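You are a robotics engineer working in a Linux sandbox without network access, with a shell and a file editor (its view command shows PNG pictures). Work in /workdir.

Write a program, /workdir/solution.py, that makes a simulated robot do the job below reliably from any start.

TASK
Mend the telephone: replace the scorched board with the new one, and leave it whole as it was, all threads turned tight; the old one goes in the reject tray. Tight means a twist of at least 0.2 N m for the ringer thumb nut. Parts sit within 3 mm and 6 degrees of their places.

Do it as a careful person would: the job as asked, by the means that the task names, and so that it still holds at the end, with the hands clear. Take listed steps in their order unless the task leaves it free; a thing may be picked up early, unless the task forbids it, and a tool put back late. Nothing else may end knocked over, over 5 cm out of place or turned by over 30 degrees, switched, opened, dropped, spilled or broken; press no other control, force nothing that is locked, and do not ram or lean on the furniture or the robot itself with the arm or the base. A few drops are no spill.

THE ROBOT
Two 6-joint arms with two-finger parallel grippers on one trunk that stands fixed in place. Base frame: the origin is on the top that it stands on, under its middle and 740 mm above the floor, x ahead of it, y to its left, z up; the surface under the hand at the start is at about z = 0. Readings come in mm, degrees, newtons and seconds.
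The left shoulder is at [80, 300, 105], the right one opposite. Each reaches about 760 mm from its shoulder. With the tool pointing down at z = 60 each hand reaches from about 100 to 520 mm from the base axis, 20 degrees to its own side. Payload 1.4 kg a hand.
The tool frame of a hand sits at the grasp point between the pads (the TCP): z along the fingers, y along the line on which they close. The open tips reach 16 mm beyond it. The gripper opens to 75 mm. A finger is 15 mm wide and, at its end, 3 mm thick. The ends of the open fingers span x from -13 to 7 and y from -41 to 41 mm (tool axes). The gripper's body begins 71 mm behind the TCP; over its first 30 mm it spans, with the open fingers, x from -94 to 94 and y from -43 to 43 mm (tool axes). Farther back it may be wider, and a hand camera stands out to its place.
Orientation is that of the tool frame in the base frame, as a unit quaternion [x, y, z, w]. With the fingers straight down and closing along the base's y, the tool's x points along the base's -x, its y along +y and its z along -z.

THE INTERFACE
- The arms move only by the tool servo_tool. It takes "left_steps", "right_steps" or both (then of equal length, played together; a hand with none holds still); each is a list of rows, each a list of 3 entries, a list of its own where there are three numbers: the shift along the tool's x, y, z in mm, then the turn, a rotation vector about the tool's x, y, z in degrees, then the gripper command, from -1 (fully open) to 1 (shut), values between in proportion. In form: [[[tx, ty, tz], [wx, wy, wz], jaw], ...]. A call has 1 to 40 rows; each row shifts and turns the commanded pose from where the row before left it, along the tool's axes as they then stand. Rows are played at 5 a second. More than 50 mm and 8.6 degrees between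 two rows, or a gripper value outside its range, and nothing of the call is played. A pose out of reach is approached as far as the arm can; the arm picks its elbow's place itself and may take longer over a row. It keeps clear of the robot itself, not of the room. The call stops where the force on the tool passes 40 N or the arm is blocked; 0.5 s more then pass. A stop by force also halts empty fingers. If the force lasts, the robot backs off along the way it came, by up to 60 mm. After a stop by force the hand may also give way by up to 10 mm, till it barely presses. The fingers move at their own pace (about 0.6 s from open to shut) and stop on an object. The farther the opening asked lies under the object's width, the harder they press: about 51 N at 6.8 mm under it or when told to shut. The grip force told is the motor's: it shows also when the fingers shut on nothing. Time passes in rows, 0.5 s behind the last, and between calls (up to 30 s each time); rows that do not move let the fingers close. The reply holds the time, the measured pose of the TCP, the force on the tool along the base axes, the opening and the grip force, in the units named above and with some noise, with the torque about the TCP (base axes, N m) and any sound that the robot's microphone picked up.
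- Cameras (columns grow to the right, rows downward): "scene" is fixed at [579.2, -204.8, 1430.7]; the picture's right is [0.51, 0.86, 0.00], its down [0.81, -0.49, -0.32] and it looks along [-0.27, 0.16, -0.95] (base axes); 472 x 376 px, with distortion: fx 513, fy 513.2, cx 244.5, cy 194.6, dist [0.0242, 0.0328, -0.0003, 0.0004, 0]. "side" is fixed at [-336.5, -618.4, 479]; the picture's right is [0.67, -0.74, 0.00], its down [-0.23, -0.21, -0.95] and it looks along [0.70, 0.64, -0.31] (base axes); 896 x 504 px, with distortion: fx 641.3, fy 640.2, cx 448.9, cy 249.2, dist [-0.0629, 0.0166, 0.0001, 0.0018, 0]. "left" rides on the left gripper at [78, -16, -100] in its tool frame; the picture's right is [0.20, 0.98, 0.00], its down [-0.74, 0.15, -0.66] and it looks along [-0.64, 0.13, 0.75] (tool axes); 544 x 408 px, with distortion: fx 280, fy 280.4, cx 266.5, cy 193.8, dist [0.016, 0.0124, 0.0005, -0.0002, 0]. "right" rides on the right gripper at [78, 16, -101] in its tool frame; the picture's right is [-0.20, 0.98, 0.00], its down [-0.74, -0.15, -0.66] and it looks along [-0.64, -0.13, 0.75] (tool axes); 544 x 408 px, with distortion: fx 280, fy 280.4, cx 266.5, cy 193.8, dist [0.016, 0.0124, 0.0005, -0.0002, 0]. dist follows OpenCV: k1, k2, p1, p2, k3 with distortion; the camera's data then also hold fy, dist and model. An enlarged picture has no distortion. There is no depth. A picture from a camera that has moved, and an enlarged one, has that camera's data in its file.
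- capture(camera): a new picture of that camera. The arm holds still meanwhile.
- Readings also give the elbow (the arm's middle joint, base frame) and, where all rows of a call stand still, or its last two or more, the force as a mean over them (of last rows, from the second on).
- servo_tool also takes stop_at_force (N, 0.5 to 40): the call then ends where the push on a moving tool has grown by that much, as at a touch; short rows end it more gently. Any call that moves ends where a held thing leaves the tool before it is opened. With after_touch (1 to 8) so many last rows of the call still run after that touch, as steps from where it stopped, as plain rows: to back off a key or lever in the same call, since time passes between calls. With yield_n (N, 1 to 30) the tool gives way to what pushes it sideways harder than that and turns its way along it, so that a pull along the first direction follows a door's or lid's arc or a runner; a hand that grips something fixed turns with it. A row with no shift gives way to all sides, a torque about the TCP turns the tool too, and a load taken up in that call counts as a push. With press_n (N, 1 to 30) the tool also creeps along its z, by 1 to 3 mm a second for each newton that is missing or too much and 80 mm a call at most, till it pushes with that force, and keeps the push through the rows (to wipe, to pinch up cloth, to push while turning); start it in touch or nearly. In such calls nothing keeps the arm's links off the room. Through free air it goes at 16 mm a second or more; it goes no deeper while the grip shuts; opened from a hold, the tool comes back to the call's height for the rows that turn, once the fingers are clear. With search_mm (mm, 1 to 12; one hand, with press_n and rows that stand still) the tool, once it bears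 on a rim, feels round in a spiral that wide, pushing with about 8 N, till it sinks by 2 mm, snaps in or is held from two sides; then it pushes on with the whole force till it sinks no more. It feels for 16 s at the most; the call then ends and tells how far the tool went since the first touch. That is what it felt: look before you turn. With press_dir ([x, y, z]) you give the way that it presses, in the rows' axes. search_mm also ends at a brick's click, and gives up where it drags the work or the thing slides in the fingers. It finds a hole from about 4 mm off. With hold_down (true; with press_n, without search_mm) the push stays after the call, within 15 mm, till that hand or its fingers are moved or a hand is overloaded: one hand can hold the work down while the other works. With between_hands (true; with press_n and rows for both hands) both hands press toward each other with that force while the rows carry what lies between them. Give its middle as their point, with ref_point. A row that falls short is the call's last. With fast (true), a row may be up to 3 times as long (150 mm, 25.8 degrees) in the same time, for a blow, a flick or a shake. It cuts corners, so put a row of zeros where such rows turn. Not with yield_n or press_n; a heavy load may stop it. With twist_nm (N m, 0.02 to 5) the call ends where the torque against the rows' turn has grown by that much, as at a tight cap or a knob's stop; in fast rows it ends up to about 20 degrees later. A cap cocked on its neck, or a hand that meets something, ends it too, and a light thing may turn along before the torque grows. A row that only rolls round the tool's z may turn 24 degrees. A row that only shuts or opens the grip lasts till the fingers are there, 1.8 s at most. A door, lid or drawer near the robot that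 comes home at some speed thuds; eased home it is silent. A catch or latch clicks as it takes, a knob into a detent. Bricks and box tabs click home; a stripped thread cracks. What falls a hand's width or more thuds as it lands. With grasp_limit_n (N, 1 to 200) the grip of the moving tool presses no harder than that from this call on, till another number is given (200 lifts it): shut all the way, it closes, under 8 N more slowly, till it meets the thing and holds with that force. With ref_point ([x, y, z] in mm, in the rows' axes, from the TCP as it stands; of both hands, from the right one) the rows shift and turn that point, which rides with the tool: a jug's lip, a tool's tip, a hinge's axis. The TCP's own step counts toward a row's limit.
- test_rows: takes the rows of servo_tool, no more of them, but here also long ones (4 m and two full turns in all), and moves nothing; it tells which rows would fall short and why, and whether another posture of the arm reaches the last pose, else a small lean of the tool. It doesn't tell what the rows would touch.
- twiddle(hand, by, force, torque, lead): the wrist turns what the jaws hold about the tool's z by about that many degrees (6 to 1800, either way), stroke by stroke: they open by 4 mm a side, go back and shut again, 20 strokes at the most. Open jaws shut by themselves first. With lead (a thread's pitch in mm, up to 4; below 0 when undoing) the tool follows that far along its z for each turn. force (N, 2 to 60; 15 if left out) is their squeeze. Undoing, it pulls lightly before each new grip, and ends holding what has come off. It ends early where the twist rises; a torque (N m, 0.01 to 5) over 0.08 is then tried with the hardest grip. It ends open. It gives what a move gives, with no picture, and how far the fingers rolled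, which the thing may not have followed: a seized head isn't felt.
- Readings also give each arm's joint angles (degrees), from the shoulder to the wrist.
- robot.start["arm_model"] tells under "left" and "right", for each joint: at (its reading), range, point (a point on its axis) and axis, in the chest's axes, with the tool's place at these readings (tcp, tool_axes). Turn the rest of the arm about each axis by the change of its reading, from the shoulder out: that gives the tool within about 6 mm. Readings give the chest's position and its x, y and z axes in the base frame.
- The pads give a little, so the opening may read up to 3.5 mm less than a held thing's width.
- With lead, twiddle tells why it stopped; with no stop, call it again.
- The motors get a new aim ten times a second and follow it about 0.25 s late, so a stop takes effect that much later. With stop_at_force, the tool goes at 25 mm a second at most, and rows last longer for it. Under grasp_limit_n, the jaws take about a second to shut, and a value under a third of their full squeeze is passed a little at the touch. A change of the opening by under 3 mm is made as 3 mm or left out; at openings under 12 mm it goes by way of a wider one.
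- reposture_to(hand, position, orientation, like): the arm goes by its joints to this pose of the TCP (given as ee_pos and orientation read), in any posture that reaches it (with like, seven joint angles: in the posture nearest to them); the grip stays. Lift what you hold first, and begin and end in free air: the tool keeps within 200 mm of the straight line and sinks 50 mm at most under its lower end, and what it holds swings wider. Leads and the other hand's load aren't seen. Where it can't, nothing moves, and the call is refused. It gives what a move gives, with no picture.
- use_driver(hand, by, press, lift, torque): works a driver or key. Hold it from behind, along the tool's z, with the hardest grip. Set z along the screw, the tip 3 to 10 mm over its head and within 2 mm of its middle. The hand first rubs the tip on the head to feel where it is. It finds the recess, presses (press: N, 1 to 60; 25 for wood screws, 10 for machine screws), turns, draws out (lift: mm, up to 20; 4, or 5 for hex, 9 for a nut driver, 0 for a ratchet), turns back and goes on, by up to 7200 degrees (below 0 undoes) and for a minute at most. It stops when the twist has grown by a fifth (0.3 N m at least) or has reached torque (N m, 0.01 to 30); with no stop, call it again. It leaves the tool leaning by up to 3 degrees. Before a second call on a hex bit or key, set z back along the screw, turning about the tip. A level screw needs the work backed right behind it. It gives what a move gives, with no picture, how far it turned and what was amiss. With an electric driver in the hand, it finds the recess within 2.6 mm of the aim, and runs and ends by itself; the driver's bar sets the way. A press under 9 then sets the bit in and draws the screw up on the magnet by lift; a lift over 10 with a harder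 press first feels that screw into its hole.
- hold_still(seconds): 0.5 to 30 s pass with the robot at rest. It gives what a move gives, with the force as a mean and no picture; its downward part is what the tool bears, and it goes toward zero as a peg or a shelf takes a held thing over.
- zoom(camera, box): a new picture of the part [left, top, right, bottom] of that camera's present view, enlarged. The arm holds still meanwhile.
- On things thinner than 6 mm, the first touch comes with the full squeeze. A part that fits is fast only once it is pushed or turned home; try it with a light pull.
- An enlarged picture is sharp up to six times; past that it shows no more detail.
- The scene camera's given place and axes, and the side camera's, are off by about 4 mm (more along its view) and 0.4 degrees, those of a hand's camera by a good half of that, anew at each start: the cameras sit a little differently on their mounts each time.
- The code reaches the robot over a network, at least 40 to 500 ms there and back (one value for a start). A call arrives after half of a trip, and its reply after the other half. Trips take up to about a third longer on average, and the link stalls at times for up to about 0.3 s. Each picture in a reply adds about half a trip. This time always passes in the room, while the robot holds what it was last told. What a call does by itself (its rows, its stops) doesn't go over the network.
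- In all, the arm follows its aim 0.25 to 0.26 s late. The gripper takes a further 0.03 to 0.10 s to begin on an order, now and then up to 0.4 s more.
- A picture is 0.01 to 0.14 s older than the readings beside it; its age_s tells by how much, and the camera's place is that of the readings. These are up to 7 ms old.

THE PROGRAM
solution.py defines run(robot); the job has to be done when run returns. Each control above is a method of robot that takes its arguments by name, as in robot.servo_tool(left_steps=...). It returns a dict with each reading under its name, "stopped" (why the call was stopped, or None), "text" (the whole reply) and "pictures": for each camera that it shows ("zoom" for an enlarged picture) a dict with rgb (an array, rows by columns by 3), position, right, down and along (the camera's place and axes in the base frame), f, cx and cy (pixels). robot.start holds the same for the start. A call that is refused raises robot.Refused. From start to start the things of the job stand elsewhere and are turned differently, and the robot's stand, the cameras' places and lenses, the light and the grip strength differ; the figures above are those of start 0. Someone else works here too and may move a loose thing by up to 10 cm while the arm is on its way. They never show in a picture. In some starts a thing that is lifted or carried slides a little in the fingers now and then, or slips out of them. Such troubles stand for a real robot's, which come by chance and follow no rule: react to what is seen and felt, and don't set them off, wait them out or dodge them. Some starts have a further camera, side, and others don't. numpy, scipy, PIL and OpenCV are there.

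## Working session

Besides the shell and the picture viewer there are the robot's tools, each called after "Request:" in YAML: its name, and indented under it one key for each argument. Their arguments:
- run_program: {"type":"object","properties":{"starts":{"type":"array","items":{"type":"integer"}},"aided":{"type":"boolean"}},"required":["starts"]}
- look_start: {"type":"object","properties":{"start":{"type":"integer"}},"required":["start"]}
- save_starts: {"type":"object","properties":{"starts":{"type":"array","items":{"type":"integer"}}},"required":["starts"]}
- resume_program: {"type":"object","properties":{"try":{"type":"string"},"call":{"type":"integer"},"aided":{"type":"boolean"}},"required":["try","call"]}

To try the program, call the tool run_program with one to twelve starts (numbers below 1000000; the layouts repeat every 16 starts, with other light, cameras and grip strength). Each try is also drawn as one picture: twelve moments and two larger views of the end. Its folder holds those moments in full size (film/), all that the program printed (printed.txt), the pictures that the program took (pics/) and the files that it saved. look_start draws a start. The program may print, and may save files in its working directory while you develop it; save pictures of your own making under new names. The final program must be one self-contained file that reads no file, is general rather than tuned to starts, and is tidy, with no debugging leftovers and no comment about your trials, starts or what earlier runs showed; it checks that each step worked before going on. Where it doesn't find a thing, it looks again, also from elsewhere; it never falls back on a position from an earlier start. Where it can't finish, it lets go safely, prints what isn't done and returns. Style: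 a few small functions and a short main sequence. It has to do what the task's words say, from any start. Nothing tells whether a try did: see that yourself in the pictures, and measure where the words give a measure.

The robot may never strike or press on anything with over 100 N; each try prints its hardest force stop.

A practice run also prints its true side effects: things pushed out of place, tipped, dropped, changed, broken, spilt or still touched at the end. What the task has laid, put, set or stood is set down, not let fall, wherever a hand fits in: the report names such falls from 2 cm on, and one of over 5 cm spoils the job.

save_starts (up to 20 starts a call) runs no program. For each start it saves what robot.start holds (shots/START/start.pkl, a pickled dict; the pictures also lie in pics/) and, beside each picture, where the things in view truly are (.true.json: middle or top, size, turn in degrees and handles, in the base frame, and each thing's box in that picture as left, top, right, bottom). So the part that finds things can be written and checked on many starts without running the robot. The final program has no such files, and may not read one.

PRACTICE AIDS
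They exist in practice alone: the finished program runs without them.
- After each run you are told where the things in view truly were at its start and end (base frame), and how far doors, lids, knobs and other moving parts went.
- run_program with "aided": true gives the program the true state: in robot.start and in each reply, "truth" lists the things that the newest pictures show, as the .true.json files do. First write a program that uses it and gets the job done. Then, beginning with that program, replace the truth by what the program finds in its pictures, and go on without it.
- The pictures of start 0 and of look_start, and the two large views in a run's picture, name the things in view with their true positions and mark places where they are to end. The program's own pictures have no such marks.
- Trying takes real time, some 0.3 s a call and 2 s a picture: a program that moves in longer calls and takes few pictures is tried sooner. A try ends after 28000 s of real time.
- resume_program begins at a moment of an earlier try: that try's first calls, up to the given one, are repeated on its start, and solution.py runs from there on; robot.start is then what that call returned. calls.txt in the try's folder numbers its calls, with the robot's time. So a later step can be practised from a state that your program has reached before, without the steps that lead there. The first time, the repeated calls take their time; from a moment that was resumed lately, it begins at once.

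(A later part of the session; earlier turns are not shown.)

```bash
cd /workdir; cat dev/p5_plan.py
```

```text
# ---------------------------------------------------------------- choosing grips, places and ways

PAD = np.array([-3, 0, 10])
BOARD_GRIPS = [((0, 7.8, 13), heading, 27.7 if heading % 180 else 21.5, 44) for heading in (0, 90, 180, 270)]
NUT_HEAD, NUT_WIDTH, NUT_WIDE = (0, 0, 30), 23.5, 44
NUT_GRIPS = [(NUT_HEAD, heading, NUT_WIDTH, NUT_WIDE) for heading in range(0, 360, 60)]
# Where the pads touch, the hand's heading, the thing's width there, and how wide the jaws open for it.
GRIPS = {"handset": [((0, 0, 34), heading, 34.4, 52) for heading in (0, 180)],
         "housing": [((0, 52, 72), heading, 21.3, 32) for heading in (0, 180)],
         "keypad": [((0, 0, 17), heading, 55.2, 72) for heading in (90, 270)],
         "ringer": [((x, 0, 11), heading, 41, 54) for x in (-22.4, 22.4) for heading in (0, 180)],
         "scorched board": BOARD_GRIPS, "new board": BOARD_GRIPS, "left nut": NUT_GRIPS, "right nut": NUT_GRIPS}
# Further pinches for a thing that has toppled: the pads' frame, whose y they close along, the width and the opening.
PINCHES = {"handset": [(frame((x, 0, 9), 90), 56, 70) for x in (-79, 79)],
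           "ringer": [(frame((x, 0, 11.5)) @ spin(0, 90), 23, 36) for x in (-22.4, 22.4)],
           "keypad": [(frame((0, y, 16), 90), 55.2, 72) for y in (-22, 24)],
           **dict.fromkeys(NUTS, [(frame((-3, 0, 17.5)) @ spin(0, 90), 35, 55), (frame((0, 0, 14)), 13.4, 34)])}
TAKEN_OFF = ("handset", "housing", "keypad", *NUTS, "ringer", "scorched board")
BULKY_FIRST = ("scorched board", "new board", "housing", "handset", "keypad", "ringer", *NUTS)
LEAST_LIFT, NEAR, STEEP, STEEPEST, ODD = {"handset": 47, "housing": 58, "keypad": 42}, 18, 30, 48, 99
Grip, Move = namedtuple("Grip", "arm hand width wide tilt"), namedtuple("Move", "cost grip goal")
Sweep = namedtuple("Sweep", "cost low high arm tilt")


def hand_at(point, heading, tilt):
    return tool(point, heading, tilt) @ frame(-PAD)


def grips(bench, name, steepest):
    """The usual ways to hold a thing, with the hand's pose in the thing's frame."""
    tilts = range(-18 if name == "keypad" else 0, 1 + (steepest if "board" in name else STEEP), 6)
    for arm, tilt, (point, heading, width, wide) in product(bench.arms, tilts, GRIPS[name]):
        between_cradles = frame((7 - 0.33 * tilt if name == "housing" else 0, 0, 0))
        yield Grip(arm, hand_at(point, heading, tilt) @ between_cradles, width, wide, tilt)


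def odd_grips(bench, name, M):
    """Ways to pinch a thing at this pose from any side, where the fingers fit round it."""
    pinches = [(frame(point, heading), width, wide) for point, heading, width, wide in GRIPS[name] if heading < 180] + PINCHES.get(name, [])
    for arm, (pads, width, wide), heading, tilt in product(bench.arms, pinches, (0, 180), range(0, 360, 9)):
        grip = Grip(arm, pads @ hand_at((0, 0, 0), heading, tilt), width, wide, ODD)
        if off_table(grip, M) and SHAPES[name].distance(put(drawn_back(grip, np.arange(0, 25, 6)), finger_points(wide))).min() > 2:
            yield grip


def drawn_back(grip, distance):
    """The hand's pose on its way into a grip: from above as the thing stands or, for an odd grip, along the fingers."""
    return grip.hand @ frame(np.multiply.outer(distance, (0, 0, -1.6) if grip.tilt == ODD else grip.hand[2, :3]))


def off_table(grip, M):
    """Whether the open hand keeps clear of the table in its grip on a thing at this pose; in letting go, the tips may touch first."""
    arm, hand = grip.arm, M @ grip.hand
    balls, tips = arm.hand_balls(grip.wide)[:-FINGER_BALLS], put(hand, finger_points(grip.wide))[:, 2].min()
    letting_go = arm.held and np.allclose(grip.hand @ arm.in_hand, np.eye(4))
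    return hand[2, 2] < -0.35 and (put(hand, balls[:, :3])[:, 2] - balls[:, 3]).min() > 4 and tips > (-6 if letting_go else 1)


def squeeze_room(bench, name, grip):
    """The least gap between the arm and the things close round this one, on the way into a grip and while the jaws shut."""
    arm, M = grip.arm, bench.poses[name]
    way_in = np.array([*M @ drawn_back(grip, np.arange(0, 25, 8)), raised(M, 40) @ grip.hand, raised(M, 58) @ grip.hand])
    fingers = np.vstack([*put(way_in, finger_points(grip.wide)), put(way_in[0], finger_points(grip.width))])
    balls = np.vstack([np.pad(fingers, ((0, 0), (0, 1))), arm.balls(arm.posture(way_in[0]))[:-FINGER_BALLS] + (0, 0, 0, 3)])
    return min((shape.distance(put(inv(N), balls[:, :3])) - balls[:, 3]).min() if gap(balls, N, shape.low, shape.high) < 9 else 9
               for shape, N in bench.shapes([name]))


def hover(arm, name, M, hand):
    """The hand's pose over its grip on a thing, or a stack of them: well up or, where reach is short, just clear and leaning outward."""
    best, point = raised(M, np.maximum(73 - M[..., 2, 3], 58)) @ hand, (M @ hand)[..., :3, 3]
    outward = frame(point, np.degrees(np.arctan2(point[..., 1] - arm.foot[1, 3], point[..., 0] - arm.foot[0, 3])))
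    for lean in (0, 2, 4, 6, 8):
        short = leeway(arm.posture(best)) < 6
        if short.any():
            leaning = outward @ spin(1, -lean) @ inv(outward) @ M
            lift = M[..., 2, 3] + LEAST_LIFT.get(name, 32) - put(leaning, SHAPES[name].hull)[..., 2].min(-1)
            best = np.where(short[..., None, None], raised(leaning, lift) @ hand, best)
    return best


def effort(bench, name, grip, poses, among=(), snug=False):
    """How awkward it is to have a thing at each of these poses, all in one attitude, and to lift it; inf where it can't be done.

    Snug is for a thing that has come to lie in a tight place: it rises straight out of it, and the arm does without its margins.
    """
    arm, cost, but = grip.arm, np.full(len(poses), np.inf), (name, "pad", *among)
    if not len(poses) or not off_table(grip, poses[0]):
        return cost
    low, near = arm.posture(poses @ grip.hand), arm.posture(poses @ drawn_back(grip, NEAR))
    clear, high = arm.posture(raised(poses, LEAST_LIFT.get(name, 32)) @ grip.hand), arm.posture(hover(arm, name, poses, grip.hand))
    can, load = leeway(np.array([low, near, high])).min(0) > 3, None if snug else (name, inv(grip.hand))
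    if can.any():
        room = np.minimum(bench.room(arm, low[can], None, but, -99), bench.room(arm, high[can], load, but, -99))
        spare, reach = leeway(np.array([low[can], clear[can]])).min(0), norm(poses[can, :2, 3] - arm.foot[:2, 3], axis=1)
        lean = 180 - lean_of(poses[0] @ grip.hand)
        cost[can] = np.clip(14 - spare, 0, 20) / 4 + np.maximum(30 - room, 0) / 10 + reach / 400 + (lean / 25) ** 2
        cost[can] += np.where(room > (-12 if snug else 6), np.maximum(6 - room, 0) / 2, np.inf)
    return cost


def choose_sweep(bench, name, arm, tilt):
    """The best run of headings, in the telephone's frame, for turning a nut with this arm and tilt."""
    headings, sweeps = np.arange(0, 720, 10), [Sweep(np.inf, 0, 0, arm, tilt)]
    hands = bench.seat(name) @ spin(2, headings) @ hand_at(NUT_HEAD, 0, tilt)
    q = arm.posture(hands)
    spare = np.minimum(leeway(q), leeway(arm.posture(raised(hands, NEAR))))
    can = spare > 5
    if can.any():
        can[can] = bench.room(arm, q[can], None, (*bench.seated, name, "pad"), -99) > 8
    for run in (slice(first, first + count) for first, count in product(range(36), (19, 16, 13, 10, 7))):
        if can[run].all():
            sway, roll = abs(np.diff(q[run, :3], axis=0)).mean(), abs(q[run, 5].mean())
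            sweeps.append(Sweep(80 / len(q[run]) + 2 * sway + max(14 - spare[run].min(), 0) / 4 + roll / 100, *headings[run][[0, -1]], arm, tilt))
    return min(sweeps)


def with_turning(bench, name, ways):
    """Of these grips with their efforts, the possible ones; that of a nut comes to include the turning."""
    ways = [way for way in ways if way[0] < np.inf]
    if name in NUTS:
        turning = {way: choose_sweep(bench, name, *way).cost for way in {(grip.arm, grip.tilt) for _, grip in ways}}
        ways = [(cost + turning[grip.arm, grip.tilt], grip) for cost, grip in ways]
    return [way for way in ways if way[0] < np.inf]


def usable(bench, name, steepest):
    """The grips in which a thing can be had now, each with its effort: easy ones if there are any, else all that can be squeezed in."""
    holder = bench.holder(name)
    if holder:
        return [(0, holder.grip._replace(hand=inv(holder.in_hand)))]
    M, usual, any_way = bench.poses[name], list(grips(bench, name, steepest)), steepest > STEEP
    easy = [] if name in bench.askew else [(effort(bench, name, grip, M[None], bench.pile(name))[0], grip) for grip in usual]
    easy = with_turning(bench, name, easy)
    if easy or name in bench.seated:
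        return easy
    snug = [(effort(bench, name, grip, M[None], bench.poses, True)[0], grip) for grip in [*usual, *(odd_grips(bench, name, M) if any_way else ())]]
    snug = [(cost + (grip.tilt == ODD), grip, squeeze_room(bench, name, grip)) for cost, grip in snug if cost < np.inf]
    snug = [(cost + max(6 - room, 0), grip) for cost, grip, room in snug if room > 0.5]
    return snug if any_way else with_turning(bench, name, snug)


def alike(name, M):
    """The poses in which a thing looks the same as at this one."""
    return M @ spin(2, np.arange(0, 360, 30 if name in NUTS and lean_of(M) < 1 else 360))


def goals_of(bench, name):
    """The poses in which a thing may end, and the things among which it then lies."""
    if name == "scorched board":
        return np.array([bench.poses["tray"] @ frame((0, 0, 4), yaw) for yaw in (0, 180, -12, 12, 168, 192)]), ["tray"]
    return alike(name, bench.seat(name)), bench.seated


def choose_grip(bench, name, goals, among=(), steepest=STEEP):
    """The easiest way to bring a thing to one of the goals in one grip."""
    best = Move(np.inf, None, None)
    for now, grip in usable(bench, name, steepest):
        if now < best.cost:
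            cost = now + effort(bench, name, grip, goals, among)
            if cost.min() < best.cost:
                best = Move(cost.min(), grip, goals[cost.argmin()])
    return best


def free_room(bench, name, poses):
    """How far a thing on the table at each of these poses is from the nearest cell that isn't free."""
    free = bench.headroom > SHAPES[name].high[2]
    for other, M in bench.poses.items():
        if other != name and other != "leaflet":
            free &= ~cells(other, M, 0)
    room = cv2.distanceTransform(free.astype(np.uint8), cv2.DIST_L2, 5) * CELL - CELL / 2
    return sample(room, (put(poses, SHAPES[name].hull) - GRID[0, 0])[..., 1::-1] / CELL).min(1)


def ways_to_stand(name):
    """The attitudes in which a thing can be let go on the table so that it ends upright: level, or leaning too little to topple."""
    shape = SHAPES[name]
    limits = [0, 0] if name in NUTS else np.degrees(np.arctan2(shape.high[1::-1], shape.middle[2])) - 12
    return [np.eye(4)] + [grounded(name, spin(axis, side * angle)) for axis in (0, 1) for angle in np.arange(12, limits[axis], 12) for side in (1, -1)]


def crampedness(bench, name, spots):
    """The mean effort of taking a thing up a hand's breadth from each of these spots, which is high near walls and the limits of reach."""
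    round_about = (frame(hops(80, 7)[1:])[:, None] @ spots).reshape(-1, 4, 4)
    efforts = [effort(bench, name, grip, round_about, bench.poses, True) for grip in grips(bench, name, STEEP)]
    return np.min(efforts, 0, initial=20).reshape(6, -1).mean(0)


def spot_for(bench, name, attitude, bringers, whim):
    """The easiest way to let a thing go on the table in this attitude, such that it can be stood up, or brought to its goal, from there."""
    near = GRID[(bench.headroom > 0) & (norm(GRID - bench.poses["base"][:3, 3], axis=2) < 700)]
    spots = frame(bench.chance.choice(near, 30000) + bench.chance.uniform(-5, 5, (30000, 3)) * (1, 1, 0), bench.chance.uniform(0, 360, 30000))
    room = free_room(bench, name, spots @ attitude)
    cost = np.maximum(25 + 0.4 * SHAPES[name].high[2] - room, 0) / 12 + norm(spots[:, :3, 3] - bench.poses["base"][:3, 3], axis=1) / 300
    spots, cost = spots[room > 12][:600], cost[room > 12][:600]
    if lean_of(attitude) < 45:
        takers = [(effort(bench, name, grip, *goals_of(bench, name)).min(), grip) for grip in grips(bench, name, STEEP)]
        rest, takers = np.eye(4), with_turning(bench, name, takers)
    else:
        rest, takers = attitude, [(0, grip) for grip in odd_grips(bench, name, attitude) if any(off_table(grip, M) for M in ways_to_stand(name))]
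    there, back = (np.reshape([first + effort(bench, name, grip, poses) for first, grip in ways if first < np.inf], (-1, max(len(spots), 1)))
                   for ways, poses in ((bringers, spots @ attitude), (takers, spots @ rest)))
    cost = cost + there.min(0, initial=np.inf) + back.min(0, initial=25 if rest is attitude else np.inf) + whim * bench.chance.random(len(spots))
    if not np.isfinite(cost).any():
        return Move(np.inf, None, None)
    few = np.argsort(cost)[:50]
    best = few[(cost[few] + crampedness(bench, name, spots[few])).argmin()]
    return Move(cost[best], bringers[there[:, best].argmin()][1], spots[best] @ attitude)


def choose_spot(bench, name, whim):
    """The easiest way to put a thing down: upright or, after a fall, as nearly so as the hand can, with the least way left to tip."""
    bringers, best, middle = usable(bench, name, STEEPEST), Move(np.inf, None, None), SHAPES[name].middle
    ways = [((put(M, middle) - middle)[2] / 2, M) for M in ways_to_stand(name)] + [(lean_of(M) / 4, M) for M in rests(name)[1:-1]]
    for drawback, attitude in sorted(ways, key=lambda way: way[0]) if any(grip.tilt == ODD for _, grip in bringers) else ways[:1]:
        able = [(cost + drawback, grip) for cost, grip in bringers if off_table(grip, attitude)]
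        if able and min(cost for cost, _ in able) + 4 < best.cost:
            best = min(best, spot_for(bench, name, attitude, able, whim), key=lambda move: move.cost)
    return best


def headroom_left(bench, name, move):
    """How tall a thing may be in each cell if this move is to stay possible."""
    headroom, arm = np.where(cells(name, move.goal, 0), 0, bench.headroom), move.grip.arm
    for M in (bench.poses.get(name, move.goal), move.goal):
        for *centre, radius in arm.balls(arm.posture(M @ move.grip.hand))[ARM_BALLS:]:
            under = norm(GRID[..., :2] - centre[:2], axis=2) < radius
            headroom[under] = np.minimum(headroom[under], centre[2] - radius - 10)
    return headroom


def needs_regrip(bench, name):
    """Whether a thing has to be put down on the way to its goal; a nut can be started only from a true grip."""
    holder = bench.holder(name)
    if holder and (holder.grip.tilt > STEEP or name in NUTS and has_moved(inv(holder.in_hand), holder.grip.hand, 4.5, 6)):
        return True
    return name in NUTS and name in bench.askew or choose_grip(bench, name, *goals_of(bench, name)).cost > (12 if "board" in name else 99)


def draft(bench, names, whim):
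    """A place on the table for each of these things that needs one, or None. A board needs one if no single grip will do."""
    then, places = copy(bench), {}
    for name in sorted(names, key=BULKY_FIRST.index):
        gone = set(names[:names.index(name)])
        then.poses = {**{n: M for n, M in bench.poses.items() if n not in gone}, **{n: M for n, M in places.items() if n in gone}}
        then.seated = bench.seated - gone
        if "board" not in name or bench.holder(name) or needs_regrip(then, name):
            move = choose_spot(then, name, whim)
            if not move.grip:
                return None
            if name != "new board":
                then.headroom = headroom_left(then, name, move)
            places[name], then.poses[name], then.seated = move.goal, move.goal, then.seated - {name}
        if "board" in name and not bench.holder(name):
            then.headroom = headroom_left(then, name, choose_grip(then, name, *goals_of(then, name)))
    return places


def plan_places(bench, first):
    """Share out the table among this thing and those that have yet to be taken off the telephone."""
    names = [first] + [name for name in TAKEN_OFF if name != first and {name, "scorched board"} <= bench.seated]
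    for whim in (0, 2, 4, 6, 8, 10):
        places = draft(bench, names, whim)
        if places is not None:
            bench.places = places
            return
    raise Trouble("there is no room on the table")


def way_aside(bench, name):
    """The move that takes a thing to its place on the table, with the places shared out anew if that one won't do."""
    for anew in (name in bench.askew, True):
        if anew:
            plan_places(bench, name)
        if name in bench.places and free_room(bench, name, bench.places[name][None])[0] > 4:
            move = choose_grip(bench, name, alike(name, bench.places[name]), steepest=STEEPEST)
            if move.grip:
                return move
    raise Trouble(f"there is no place for the {name}")


def find_way(bench, arm, goal):
    """Postures that lead to the goal clear of everything: straight there, or by others tried from both ends."""
    start, load = arm.goal, arm.cargo()
    ends = np.array([start, goal])
    at_ends = bench.room(arm, ends, load)

    def clear(a, b):
        q = finely([a, b], 3)
        needed = np.minimum(18, (at_ends - 3 + 0.6 * abs(q[:, None, :4] - ends[:, :4]).max(2)).min(1))
        return (bench.room(arm, q, load) > needed).all()

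    def extended(ways, via):
        nearest = sorted(ways[1:], key=lambda way: norm(way[-1] - via))[:2]
        return next((way + [via] for way in ways[:1] + nearest if clear(way[-1], via)), None)

    if clear(start, goal):
        return [goal]
    vias = start + bench.chance.uniform(-0.1, 1.1, (1500, 6)) * (goal - start)
    vias[:, 1:4] += bench.chance.uniform(0, 1, (1500, 1)) * (HOME - vias)[:, 1:4]
    vias += bench.chance.normal(0, 12, vias.shape)
    vias = vias[leeway(vias) > 3]
    vias = vias[bench.room(arm, vias, load) > 20]
    trees = [[start]], [[goal]]
    for via in vias[np.argsort(norm(vias[:, None] - ends, axis=2).sum(1))]:
        out, back = (extended(ways, via) for ways in trees)
        if out and back:
            return out[1:] + back[-2::-1]
        for ways, way in zip(trees, (out, back)):
            ways += [way] if way else []
    raise Trouble(f"there is no clear way for the {arm.side} arm")


def go_home(bench, arm):
    if abs(arm.q - arm.home).max() > 3:
        arm.follow(find_way(bench, arm, arm.home))


def travel(bench, arm, goal):
    """Bring an arm to a posture, the other one having made room."""
    go_home(bench, bench.arms[arm is bench.arms[0]])
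    if leeway(goal) < 0:
        raise Trouble("the place is out of reach")
    arm.follow(find_way(bench, arm, goal), 25 if arm.held else 35)


def viewpoints(bench, arm, name, near, far):
    """Postures, well clear of everything, in which the hand's camera has a thing in view beyond the fingers."""
    point = put(bench.poses[name], SHAPES[name].middle)
    q = bench.chance.uniform((-40, -35, 40, 30, -25, -100), (40, 50, 140, 84, 25, 100), (40000, 6))
    q[:, 0] += np.degrees(np.arctan2(*(point - arm.foot[:3, 3])[1::-1]))
    hands = arm.pose(q)
    x, y, depth = put(inv(hands @ arm.mount), point).T
    q = q[(abs(x) < 0.45 * depth) & (abs(y + 0.32 * depth) < 0.2 * depth) & (depth > near) & (depth < far) & (hands[:, 2, 2] < -0.75) & (leeway(q) > 3)]
    q = q[:400][bench.room(arm, q[:400], arm.cargo()) > 40]
    eyes = (arm.pose(q) @ arm.mount)[:, :3, 3]
    hidden = np.any([shape.cast(put(inv(M), point), put(inv(M), eyes)).min(1) < 1 for shape, M in bench.shapes((*bench.pile(name), "tray", "pad"))], 0)
    return q if hidden.all() else q[~hidden]
```

```bash
cd /workdir; cat dev/p3_arm.py dev/p4_bench.py
```

```text
# ---------------------------------------------------------------- the arms
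# Joints: azimuth, shoulder, elbow, wrist pitch, wrist swing, roll.

JOINT_LIMITS = np.array([[-140, -70, 22, -88, -75, -118], [140, 100, 170, 88, 75, 118]])
FRICTION = np.array([0.1, 0.25, 0.1, 0.13, 0.14, 0.1])
STIFFNESS = np.array([80, 80, 80, 10, 10, 10])
MOST_DROOP = np.array([12, 12, 20, 4, 4, 4])
# How far the readings may be off: at the joints, at the tool, at the foot; last, the place of the thing looked at.
DOUBT = np.r_[np.full(6, 2.0), 2, 2, 2, 0.7, 0.7, 0.7, 10, 10, 4, 1, 1, 1.5, np.zeros(6)]
WIDEST, ARM_BALLS, FINGER_BALLS = 75, 12, 12


def links(q):
    """Poses of upper arm, forearm, wrist and tool, seen from the arm's foot; q may be a stack."""
    q = np.moveaxis(q, -1, 0)
    upper = spin(2, q[0]) @ frame((20, 0, 105)) @ spin(1, q[1])
    fore = upper @ frame((0, 0, 264)) @ spin(1, q[2] - 90)
    wrist = fore @ frame((245, 0, 60)) @ spin(1, q[3] + 90)
    return upper, fore, wrist, wrist @ frame((0, 0, 74)) @ spin(0, -q[4]) @ spin(2, q[5]) @ frame((44, 0, 166.25))


def joints(M):
    """The inverse of links for a tool pose or a stack of them; NaN where it is out of reach."""
    x, z = M[..., :3, 0], M[..., :3, 2]
    wrist = M[..., :3, 3] - 166.25 * z - 44 * x
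    azimuth = np.arctan2(wrist[..., 1], wrist[..., 0])
    out, across = (np.stack([np.cos(a), np.sin(a), 0 * a], -1) for a in (azimuth, azimuth + np.pi / 2))
    pitch = np.arctan2((z * out).sum(-1), z[..., 2]) % (2 * np.pi)
    unrolled = np.cross(across, np.sin(pitch)[..., None] * out + np.multiply.outer(np.cos(pitch), (0, 0, 1)))
    roll = np.arctan2((np.cross(unrolled, x) * z).sum(-1), (unrolled * x).sum(-1))
    r, h = (wrist * out).sum(-1) - 74 * np.sin(pitch) - 20, wrist[..., 2] - 74 * np.cos(pitch) - 105
    span, upper, fore = np.hypot(r, h), 264, np.hypot(245, 60)
    with np.errstate(invalid="ignore"):
        shoulder = np.arctan2(r, h) - np.arccos((upper ** 2 + span ** 2 - fore ** 2) / (2 * upper * span))
        elbow = np.pi - np.arccos((upper ** 2 + fore ** 2 - span ** 2) / (2 * upper * fore)) + np.arctan2(60, 245)
    return np.degrees(np.stack([azimuth, shoulder, elbow, pitch - shoulder - elbow, np.arcsin((z * across).sum(-1)), roll], -1))


def leeway(q):
    """Degrees left to the nearest joint limit; below zero where there is no such posture."""
    return np.nan_to_num(np.minimum(q - JOINT_LIMITS[0], JOINT_LIMITS[1] - q).min(-1), nan=-99)


def give(q):
    """How far the joints' aims must lie beyond their posture to press the tool down with one newton."""
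    lever = (links(q + np.degrees(1e-4) * np.eye(6))[-1][:, 2, 3] - links(q)[-1][2, 3]) * 10
    return -np.degrees(lever / STIFFNESS)


def finely(path, step):
    """A path through postures, filled in so that no joint moves by more than step at once."""
    legs = [np.linspace(a, b, int(abs(b - a).max() / step) + 2)[1:] for a, b in zip(path, path[1:])]
    return np.vstack([path[0]] + legs)


def paced(path, pace):
    """Postures along a path, one for each row, starting and ending gently; pace is the longest shift in a row."""
    path = finely(path, 2)
    M = links(path)[-1]
    turn = np.degrees(np.arccos(np.clip(((M[1:, :3, :3] * M[:-1, :3, :3]).sum((1, 2)) - 1) / 2, -1, 1)))
    rows = np.r_[0, np.cumsum(np.hypot(norm(np.diff(M[:, :3, 3], axis=0), axis=1) / pace, turn / min(pace / 2, 7.5)))]
    t = np.arange(1, np.ceil(rows[-1]) + 5)
    done = np.cumsum(np.minimum(np.minimum(t / 2, t[::-1] / 5), 1))
    return np.transpose([np.interp(done / done[-1] * rows[-1], rows, joint) for joint in path.T])


class Arm:
    """One arm with its hand and camera. Postures are as the motors read them; poses are as the camera finds them."""

    def __init__(self, robot, side):
        self.robot, self.side, self.sign = robot, side, 1 if side == "left" else -1
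        self.foot = frame((60, 300 * self.sign, 0))
        self.errors, self.doubt, self.mark, self.trained = 0 * DOUBT, np.diag(DOUBT ** 2), None, False
        self.lead, self.skew, self.droop, self.push = np.zeros(6), np.zeros(6), np.zeros(6), 0
        self.jaws, self.held, self.grip, self.in_hand = WIDEST, None, None, None
        self.last_view, self.likeness, self.heard = None, 0, ""
        self.aim = self.note(robot.start)
        self.goal = self.home = self.q
        self.mount = frame((77, -16.3 * self.sign, -100.5))
        self.mount[:3, :3] = self.aim[:3, :3].T @ View(robot.start["pictures"][side]).pose[:3, :3]

    def note(self, reply):
        read = frame(reply[self.side + "_ee_pos"])
        read[:3, :3] = Rotation.from_quat(reply[self.side + "_orientation"]).as_matrix()
        q = joints(inv(self.foot) @ read)
        self.q = np.where(np.isnan(q), np.delete(reply[self.side + "_joint angles"], 2), q)
        self.opening, self.force, self.torque = (np.array(reply[f"{self.side}_{key}"]) for key in ("opening", "force", "ft_torque"))
        return read

    def pose(self, q=None, errors=None):
        q, e = self.q if q is None else q, self.errors if errors is None else errors
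        return self.foot @ motion(e[12:18]) @ links(q + e[:6])[-1] @ motion(e[6:12])

    def posture(self, M):
        return joints(inv(self.foot @ motion(self.errors[12:18])) @ M @ inv(motion(self.errors[6:12]))) - self.errors[:6]

    def hand_balls(self, opening):
        """Balls (x, y, z, radius) that cover the hand, in the tool frame, the fingers last."""
        balls = [np.linspace((-44, 0, -160, 42), (-44, 0, -125, 42), 2), np.linspace((10, 0, -125, 14), (78, -16 * self.sign, -105, 24), 4)]
        balls += [np.linspace((-70, s * 20, -92, 28), (-15, s * 20, -92, 28), 3) for s in (-1, 1)]
        balls += [[(-72, s * (opening / 2 + 10), -66, 24)] for s in (-1, 1)]
        return np.vstack(balls + [np.linspace((-1, s * (opening / 2 + 2), 11, 6), (-27, s * (opening / 2 + 8), -58, 28), 6) for s in (-1, 1)])

    def balls(self, q):
        """Balls that cover the moving links, the hand last, for a posture or a stack of them."""
        parts = [np.linspace((0, 0, 130, 48), (0, 0, 264, 56), 3), np.linspace((0, 0, 55, 60), (245, 0, 60, 44), 6),
                 np.array([(0, 0, 0, 46), (0, 0, 74, 46), (-62, 0, 70, 44)]), self.hand_balls(self.jaws)]
        poses = [self.foot @ motion(self.errors[12:18]) @ M for M in links(q + self.errors[:6])]
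        return np.concatenate([np.concatenate([put(M, B[:, :3]), B[:, 3:] + np.zeros(M.shape[:-2] + (1, 1))], -1) for M, B in zip(poses, parts)], -2)

    def play(self, postures, free, **limits):
        """Send one row for each posture, aiming past it by the joints' friction and droop. Gives why the arm stopped, if it did."""
        if leeway(np.array(postures)).min() < -8:
            raise Trouble("the place is out of reach")
        for first in range(0, len(postures), 40):
            rows = []
            for q in postures[first:first + 40]:
                self.lead = np.where(abs(q - self.goal) > 0.01, np.sign(q - self.goal) * FRICTION, self.lead)
                row = change(self.aim, nudged(self.foot @ links(q + self.lead + self.push * give(q))[-1], self.skew + self.droop))
                row = (row / max(1, norm(row[:3]) / 49, norm(row[3:]) / 8.4)).round(1)
                rows.append([row[:3].tolist(), row[3:].tolist(), float(1 - 2 * self.jaws / WIDEST)])
                self.aim, self.goal = self.aim @ motion(row), q
            reply = self.robot.servo_tool(**{self.side + "_steps": rows}, **limits)
            read = self.note(reply)
            self.heard += reply["text"].partition("heard:")[2]
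            if reply["stopped"] or "out of reach" in reply["text"] and has_moved(read, self.aim, 25, 8):
                self.aim, self.goal, self.push = read, self.q, 0
                self.lead, self.skew, self.droop = np.zeros((3, 6))
                return reply["stopped"] or "out of reach"
        if free:
            droop = np.clip(self.droop + nudge_between(read, self.foot @ links(self.goal)[-1]), -MOST_DROOP, MOST_DROOP)
            lasting = 0 if self.held or norm(droop[:3]) > 9 else 0.3
            self.skew, self.droop, self.goal = self.skew + lasting * droop, (1 - lasting) * droop, self.q

    def follow(self, path, pace=35, free=True):
        """Move through postures. In a free move the hand touches nothing, so what it falls short by is droop."""
        path = np.vstack([self.goal, path])
        if leeway(path[1:]).min() < 0:
            raise Trouble("the way is out of reach")
        stopped = self.play(paced(path, pace), free)
        if stopped:
            raise Trouble(f"the {self.side} arm was stopped: {stopped}")

    def glide(self, M, pace=15, free=True):
        """Move the tool along a straight line."""
        start = self.pose(self.goal)
        way = change(start, M)
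        self.follow(self.posture(np.array([start @ motion(way * t) for t in np.linspace(0, 1, 9)[1:]])), pace, free)

    def settle(self, M, mm):
        """Glide to a pose and take out what the joints fall short by."""
        if has_moved(self.pose(self.goal), M, 3, 2):
            self.glide(M)
        wanted = self.posture(M)
        for _ in range(6):
            if is_at(self.pose(), M, mm):
                return
            self.play([np.where(abs(wanted - self.q) > 0.05, wanted, self.goal)], True)

    def relax(self):
        """Stop pushing and bearing, without moving."""
        self.goal, self.lead, self.droop = self.q, np.zeros(6), np.zeros(6)
        self.press(0)

    def press(self, force):
        self.push = force
        self.play([self.goal] * 3, False)

    def open_to(self, width):
        self.jaws = width
        self.play([self.goal], False)

    def view(self):
        """A new picture of the hand's camera, with the hand itself masked out."""
        M = self.pose()
        view = View(self.robot.capture(camera=self.side)["pictures"][self.side], M @ self.mount)
        view.cover(put(M, box(70, 160, -90, -56, -55)), 2)
        self.last_view = view
        return view

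    def load(self):
        """The pose of the thing in the hand."""
        return self.pose() @ self.in_hand

    def cargo(self):
        return self.held and (self.held, self.in_hand)

    def fingers(self):
        return Shape(finger_solids(self.opening)), self.pose()

    def find_fingers(self):
        """Correct the camera's place on the hand by where it sees the fingertips."""
        view, M, solids = self.view(), self.pose(), finger_solids(self.opening)
        found, _, quality = fit(view, Shape(solids[:2]), M, spread(2.5, 0.25, self.mount), [(Shape(solids[2:]), M)], reaches=(18, 12, 8, 4, 3))
        if quality > 0.25:
            self.mount = inv(found) @ view.pose

    def watch(self, name, M, doubt):
        """Take a thing at rest as the mark by which to learn; doubt is how far it may be shifted and turned from this pose."""
        self.mark, self.errors[18:] = (name, M), 0
        self.doubt[18:], self.doubt[:, 18:] = 0, 0
        self.doubt[18:, 18:] = np.diag(np.square(doubt))

    def expect(self):
        """Where the mark should appear, the covariance of that, and how it depends on the errors."""
        def thing(e):
            return self.mark[1] @ motion(e[18:])

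        def seen(e):
            return inv(self.pose(errors=e)) @ thing(e)

        self.doubt += np.diag((DOUBT / 100) ** 2)
        here = seen(self.errors)
        J = np.transpose([change(here, seen(self.errors + step)) for step in np.eye(len(DOUBT)) * 0.01]) / 0.01
        return thing(self.errors), J @ self.doubt @ J.T + spread(0.4, 0.15, inv(here)) + spread(0.2, 0.15), J

    def learn(self, expected, cov, J, found, found_cov):
        """Correct the errors by a look at a thing. Gives the thing's pose as the corrected arm has it."""
        seen, gain = inv(self.pose()) @ found, self.doubt @ J.T @ inv(cov)
        self.errors = self.errors + gain @ change(expected, found)
        self.doubt = self.doubt - gain @ (cov - found_cov) @ gain.T
        return self.pose() @ seen


# ---------------------------------------------------------------- what is where

CELL = 10
GRID = np.stack(np.meshgrid(np.arange(-300, 900, CELL), np.arange(-1100, 1200, CELL), 0, indexing="ij"), -1)[:, :, 0].astype(float)
ALL_ROUND = np.arange(0, 360, 12)
HOME, FOLDED = np.array([0, -32, 105, 80, 0, 0]), np.array([0, -10, 100, 80, 0, 0])
WHOLE_PHONE = {"base": np.eye(4), **{name: frame(seat) for name, seat in SEATS.items() if name != "new board"}}
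LOW_THINGS = 45


class Bench:
    """The robot and what it knows: the poses of the things not in a hand, and where the table is bare.

    A thing is seated if it sits in the telephone, a stray if it has to be searched for, and askew if it may not lie flat.
    """

    def __init__(self, robot):
        self.robot, self.arms = robot, [Arm(robot, side) for side in ("left", "right")]
        self.poses, self.seated, self.strays, self.askew = {}, set(WHOLE_PHONE), set(), set()
        self.headroom, self.walls, self.places = None, None, {}
        self.chance = np.random.default_rng(0)

    def root(self, name):
        return "base" if name in self.seated else name

    def footing(self, name):
        """The level frame on the table under the pile that a thing lies in; for a thing that is askew, its own frame."""
        return self.poses[name] if name in self.askew else level(self.poses[self.root(name)], 0)

    def pile(self, name):
        """The things that lie in one pile with this one, as poses on its footing."""
        return {n: inv(self.footing(name)) @ M for n, M in self.poses.items() if self.root(n) == self.root(name)}

    def shift(self, name, footing):
        footing = footing if name in self.askew else level(footing, 0)
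        self.poses.update({n: footing @ offset for n, offset in self.pile(name).items()})

    def holder(self, name):
        return next((arm for arm in self.arms if arm.held == name), None)

    def seat(self, name):
        return self.poses["base"] @ frame(SEATS[name])

    def shapes(self, but=()):
        return [(SHAPES[name], M) for name, M in self.poses.items() if name not in but]

    def overview(self):
        """A new picture of the scene camera, with the robot and what it holds masked out."""
        view = View(self.robot.capture(camera="scene")["pictures"]["scene"])
        view.cover(lathe([(55, 0), (55, 60)]), 5)
        for arm in self.arms:
            view.cover(put(arm.foot, lathe([(50, 0), (55, 200)])), 5)
            view.cover(put(arm.foot, box(80, 200, 0, 3)), 5)
            for *centre, radius in arm.balls(arm.q):
                view.cover(centre + lathe([(1, 0)], sides=4), radius + 14)
            if arm.held:
                view.cover(put(arm.load(), SHAPES[arm.held].points), 15)
        return view

    def obstacles(self, arm, but):
        """Boxes (pose, low corner, high corner) that this arm has to keep clear of, the other arm being at home."""
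        other = self.arms[arm is self.arms[0]]
        along = other.foot @ spin(2, other.home[0])
        balls = other.balls(other.home)
        P, r = put(inv(along), balls[:, :3]), balls[:, 3:]
        return [(M, SHAPES[name].low, SHAPES[name].high) for name, M in self.poses.items() if name not in (*but, "leaflet")] + [
            (self.poses["leaflet"] @ SHEET, (-220, -10, 0), (220, 120, 310)), (np.eye(4), (-250, -55, 0), (55, 55, 800)),
            (np.eye(4), (-250, -150, 0), (15, 150, 160)),
            (frame((self.walls[0], 0, 0)), (0, -2000, 0), (500, 2000, 2000)), (frame((0, self.walls[1], 0)), (-2000, 0, 0), (2000, 500, 2000)),
            (along, (P - r).min(0), (P + r).max(0)), (other.foot, (-55, -55, 0), (55, 55, 300))]

    def room(self, arm, q, load=None, but=(), floor=LOW_THINGS):
        """The least gap between the arm, with its load (name, pose in hand), and all else, for each of a stack of postures."""
        balls = arm.balls(q)
        if load:
            shape = SHAPES[load[0]]
            points = put(arm.pose(q) @ load[1], shape.hull)
            balls = np.concatenate([balls, np.pad(points, ((0, 0), (0, 0), (0, 1)))], 1)
        own = gap(balls[:, ARM_BALLS:], arm.foot, (-56, -56, 0), (56, 56, 220))
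        return np.min([gap(balls, *thing) for thing in self.obstacles(arm, but)] + [own, (balls[..., 2] - balls[..., 3]).min(1) - floor], axis=0)


def gap(balls, M, low, high):
    P = put(inv(M), balls[..., :3])
    beyond = np.maximum(low - P, P - high)
    return (norm(np.maximum(beyond, 0), axis=-1) + np.minimum(beyond.max(-1), 0) - balls[..., 3]).min(-1)


def cells(name, M, margin):
    """The cells of the grid under and round a thing."""
    P = put(inv(M), GRID)[..., :2]
    return ((P > SHAPES[name].low[:2] - margin) & (P < SHAPES[name].high[:2] + margin)).all(2)


def bare_cells(view):
    """The cells of the grid that a scene picture shows to be bare table."""
    uv = view.pixels(GRID)
    shown, tones = view.shows(uv), sample(cv2.GaussianBlur(tone(view.rgb), (0, 0), 0.6), uv)
    near = tones[shown & (abs(GRID[..., :2] - (200, 0)) < (200, 500)).all(2)]
    usual = np.median(near[near[:, 2] < np.median(near[:, 2])], axis=0)
    bare = shown & (norm((tones - usual) * (0.25, 1, 1), axis=2) < 0.12)
    return cv2.morphologyEx(bare.astype(np.uint8), cv2.MORPH_OPEN, np.ones((3, 3))) > 0


def search(view, shape, centres, radius, others):
    """Look for a thing round each of these poses, from coarse to fine. Gives the best score and pose."""
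    step = min(20, 0.3 * (shape.high - shape.low)[:2].min())
    found = sorted((scan(view, shape, M, radius, ALL_ROUND, step, others, 300) for M in centres), key=lambda match: -match[0])
    found = [scan(view, shape, M, 2 * step, ALL_ROUND, step / 2, others, 500) for _, M in found[:3]]
    return scan(view, shape, max(found, key=lambda match: match[0])[1], step, np.arange(-9, 10, 3), step / 5, others, 800)


def look_round_arms(bench):
    """One scene picture, pieced together from several with the arms in different postures."""
    view = bench.overview()
    for arm in bench.arms:
        arm.home = HOME + (arm.q[0], 0, 0, 0, 0, 0)
        arm.follow([arm.q - (0, 12, 0, 0, 0, 0), arm.home])
    for swing in (35, 0):
        for arm in bench.arms:
            folded = FOLDED + (arm.home[0], 0, 0, 0, 0, 0)
            arm.follow([folded, folded - (swing * arm.sign, 0, 0, 0, 0, 0) if swing else arm.home])
        later = bench.overview()
        view.rgb, view.clear = np.where(later.clear[..., None], later.rgb, view.rgb), view.clear | later.clear
    return view


def open_table(bench, whole, unexplained, bare):
    """The bare cells, with the hidden ones among them that aren't near anything unknown."""
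    def near(mask, distance):
        return cv2.distanceTransform((~mask).astype(np.uint8), cv2.DIST_L2, 5) * CELL < distance

    uv, by_leaflet = whole.pixels(GRID), put(inv(bench.poses["leaflet"]), GRID)
    on_table = ((GRID >= GRID[bare].min(0)) & (GRID <= GRID[bare].max(0))).all(2) & (sample(whole.lit, uv, cv2.INTER_NEAREST) > 0)
    strange = cv2.morphologyEx((unexplained.shows(uv) & ~bare).astype(np.uint8), cv2.MORPH_OPEN, np.ones((3, 3))) > 0
    taken = [norm(GRID, axis=2) < 60, (abs(by_leaflet[..., 0]) < 215) & (by_leaflet[..., 1] > -96)]
    taken += [(abs(GRID - arm.foot[:3, 3])[..., :2] < (45, 105)).all(2) for arm in bench.arms]
    return (bare | (on_table & near(bare, 150) & ~near(strange, 60))) & ~np.any(taken, axis=0)


def find_leaflet(bench, whole, view):
    """The leaflet stands behind the telephone, often half hidden: take the place where both its colour and its edges fit best."""
    shape, others, middle = SHAPES["leaflet"], bench.shapes(), (bench.walls[0] - 160, bench.poses["base"][1, 3], 0)
    guesses = [scan(view, shape, frame((0, y, 0)) @ frame(middle, -90), 150, [turn], 12, others, 300)
               for y, turn in product((-200, 0, 200), range(-20, 21, 5))]
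    matches = [fit(whole, shape, M, spread((40, 40, 0.1), (0.01, 0.01, 5)), others, reaches=(16, 10, 6, 3))
               for _, M in sorted(guesses, key=lambda guess: -guess[0])[:14]]
    return level(max(matches, key=lambda match: match[2] * scan(view, shape, match[0], 0, [0], 2, others)[0])[0], 0)


def survey(bench):
    """Find the things, the bare table and the walls at its far edges."""
    reach = np.vstack([arm.balls(arm.q) for arm in bench.arms])
    whole = look_round_arms(bench)
    bare, view = bare_cells(whole), copy(whole)
    low, high = GRID[bare].min(0), GRID[bare].max(0)
    bench.walls = np.maximum(high[:2], (reach[:, :2] + reach[:, 3:]).max(0))
    view.clear = view.clear & view.region(rect(*(high - low)[:2], 0, *(high + low)[:2] / 2), 0)
    tiles = [frame((x, y, 0)) for x in (130, 400) for y in np.arange(-540, 1000, 270)]
    for pile in ({"tray": np.eye(4)}, {"pad": np.eye(4), "new board": frame((0, 0, 8))}, WHOLE_PHONE):
        shape = joined(pile)
        M = search(view, shape, tiles, 200, bench.shapes())[1]
        M = level(fit(whole, shape, M, spread((15, 15, 0.1), (0.01, 0.01, 6)), bench.shapes(), reaches=(10, 6, 3))[0], 0)
        bench.poses.update({name: M @ offset for name, offset in pile.items()})
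        view.cover(put(M, shape.points), 15)
    board = fit(whole, SHAPES["new board"], bench.poses["new board"], spread((5, 5, 0.1), (0.01, 0.01, 4)), reaches=(4, 3))[0]
    bench.poses.update({"new board": level(board, 8), "leaflet": find_leaflet(bench, whole, view)})
    view.cover(put(bench.poses["leaflet"], SHAPES["leaflet"].points), 15)
    bench.headroom = np.where(open_table(bench, whole, view, bare), 999, 0)
```

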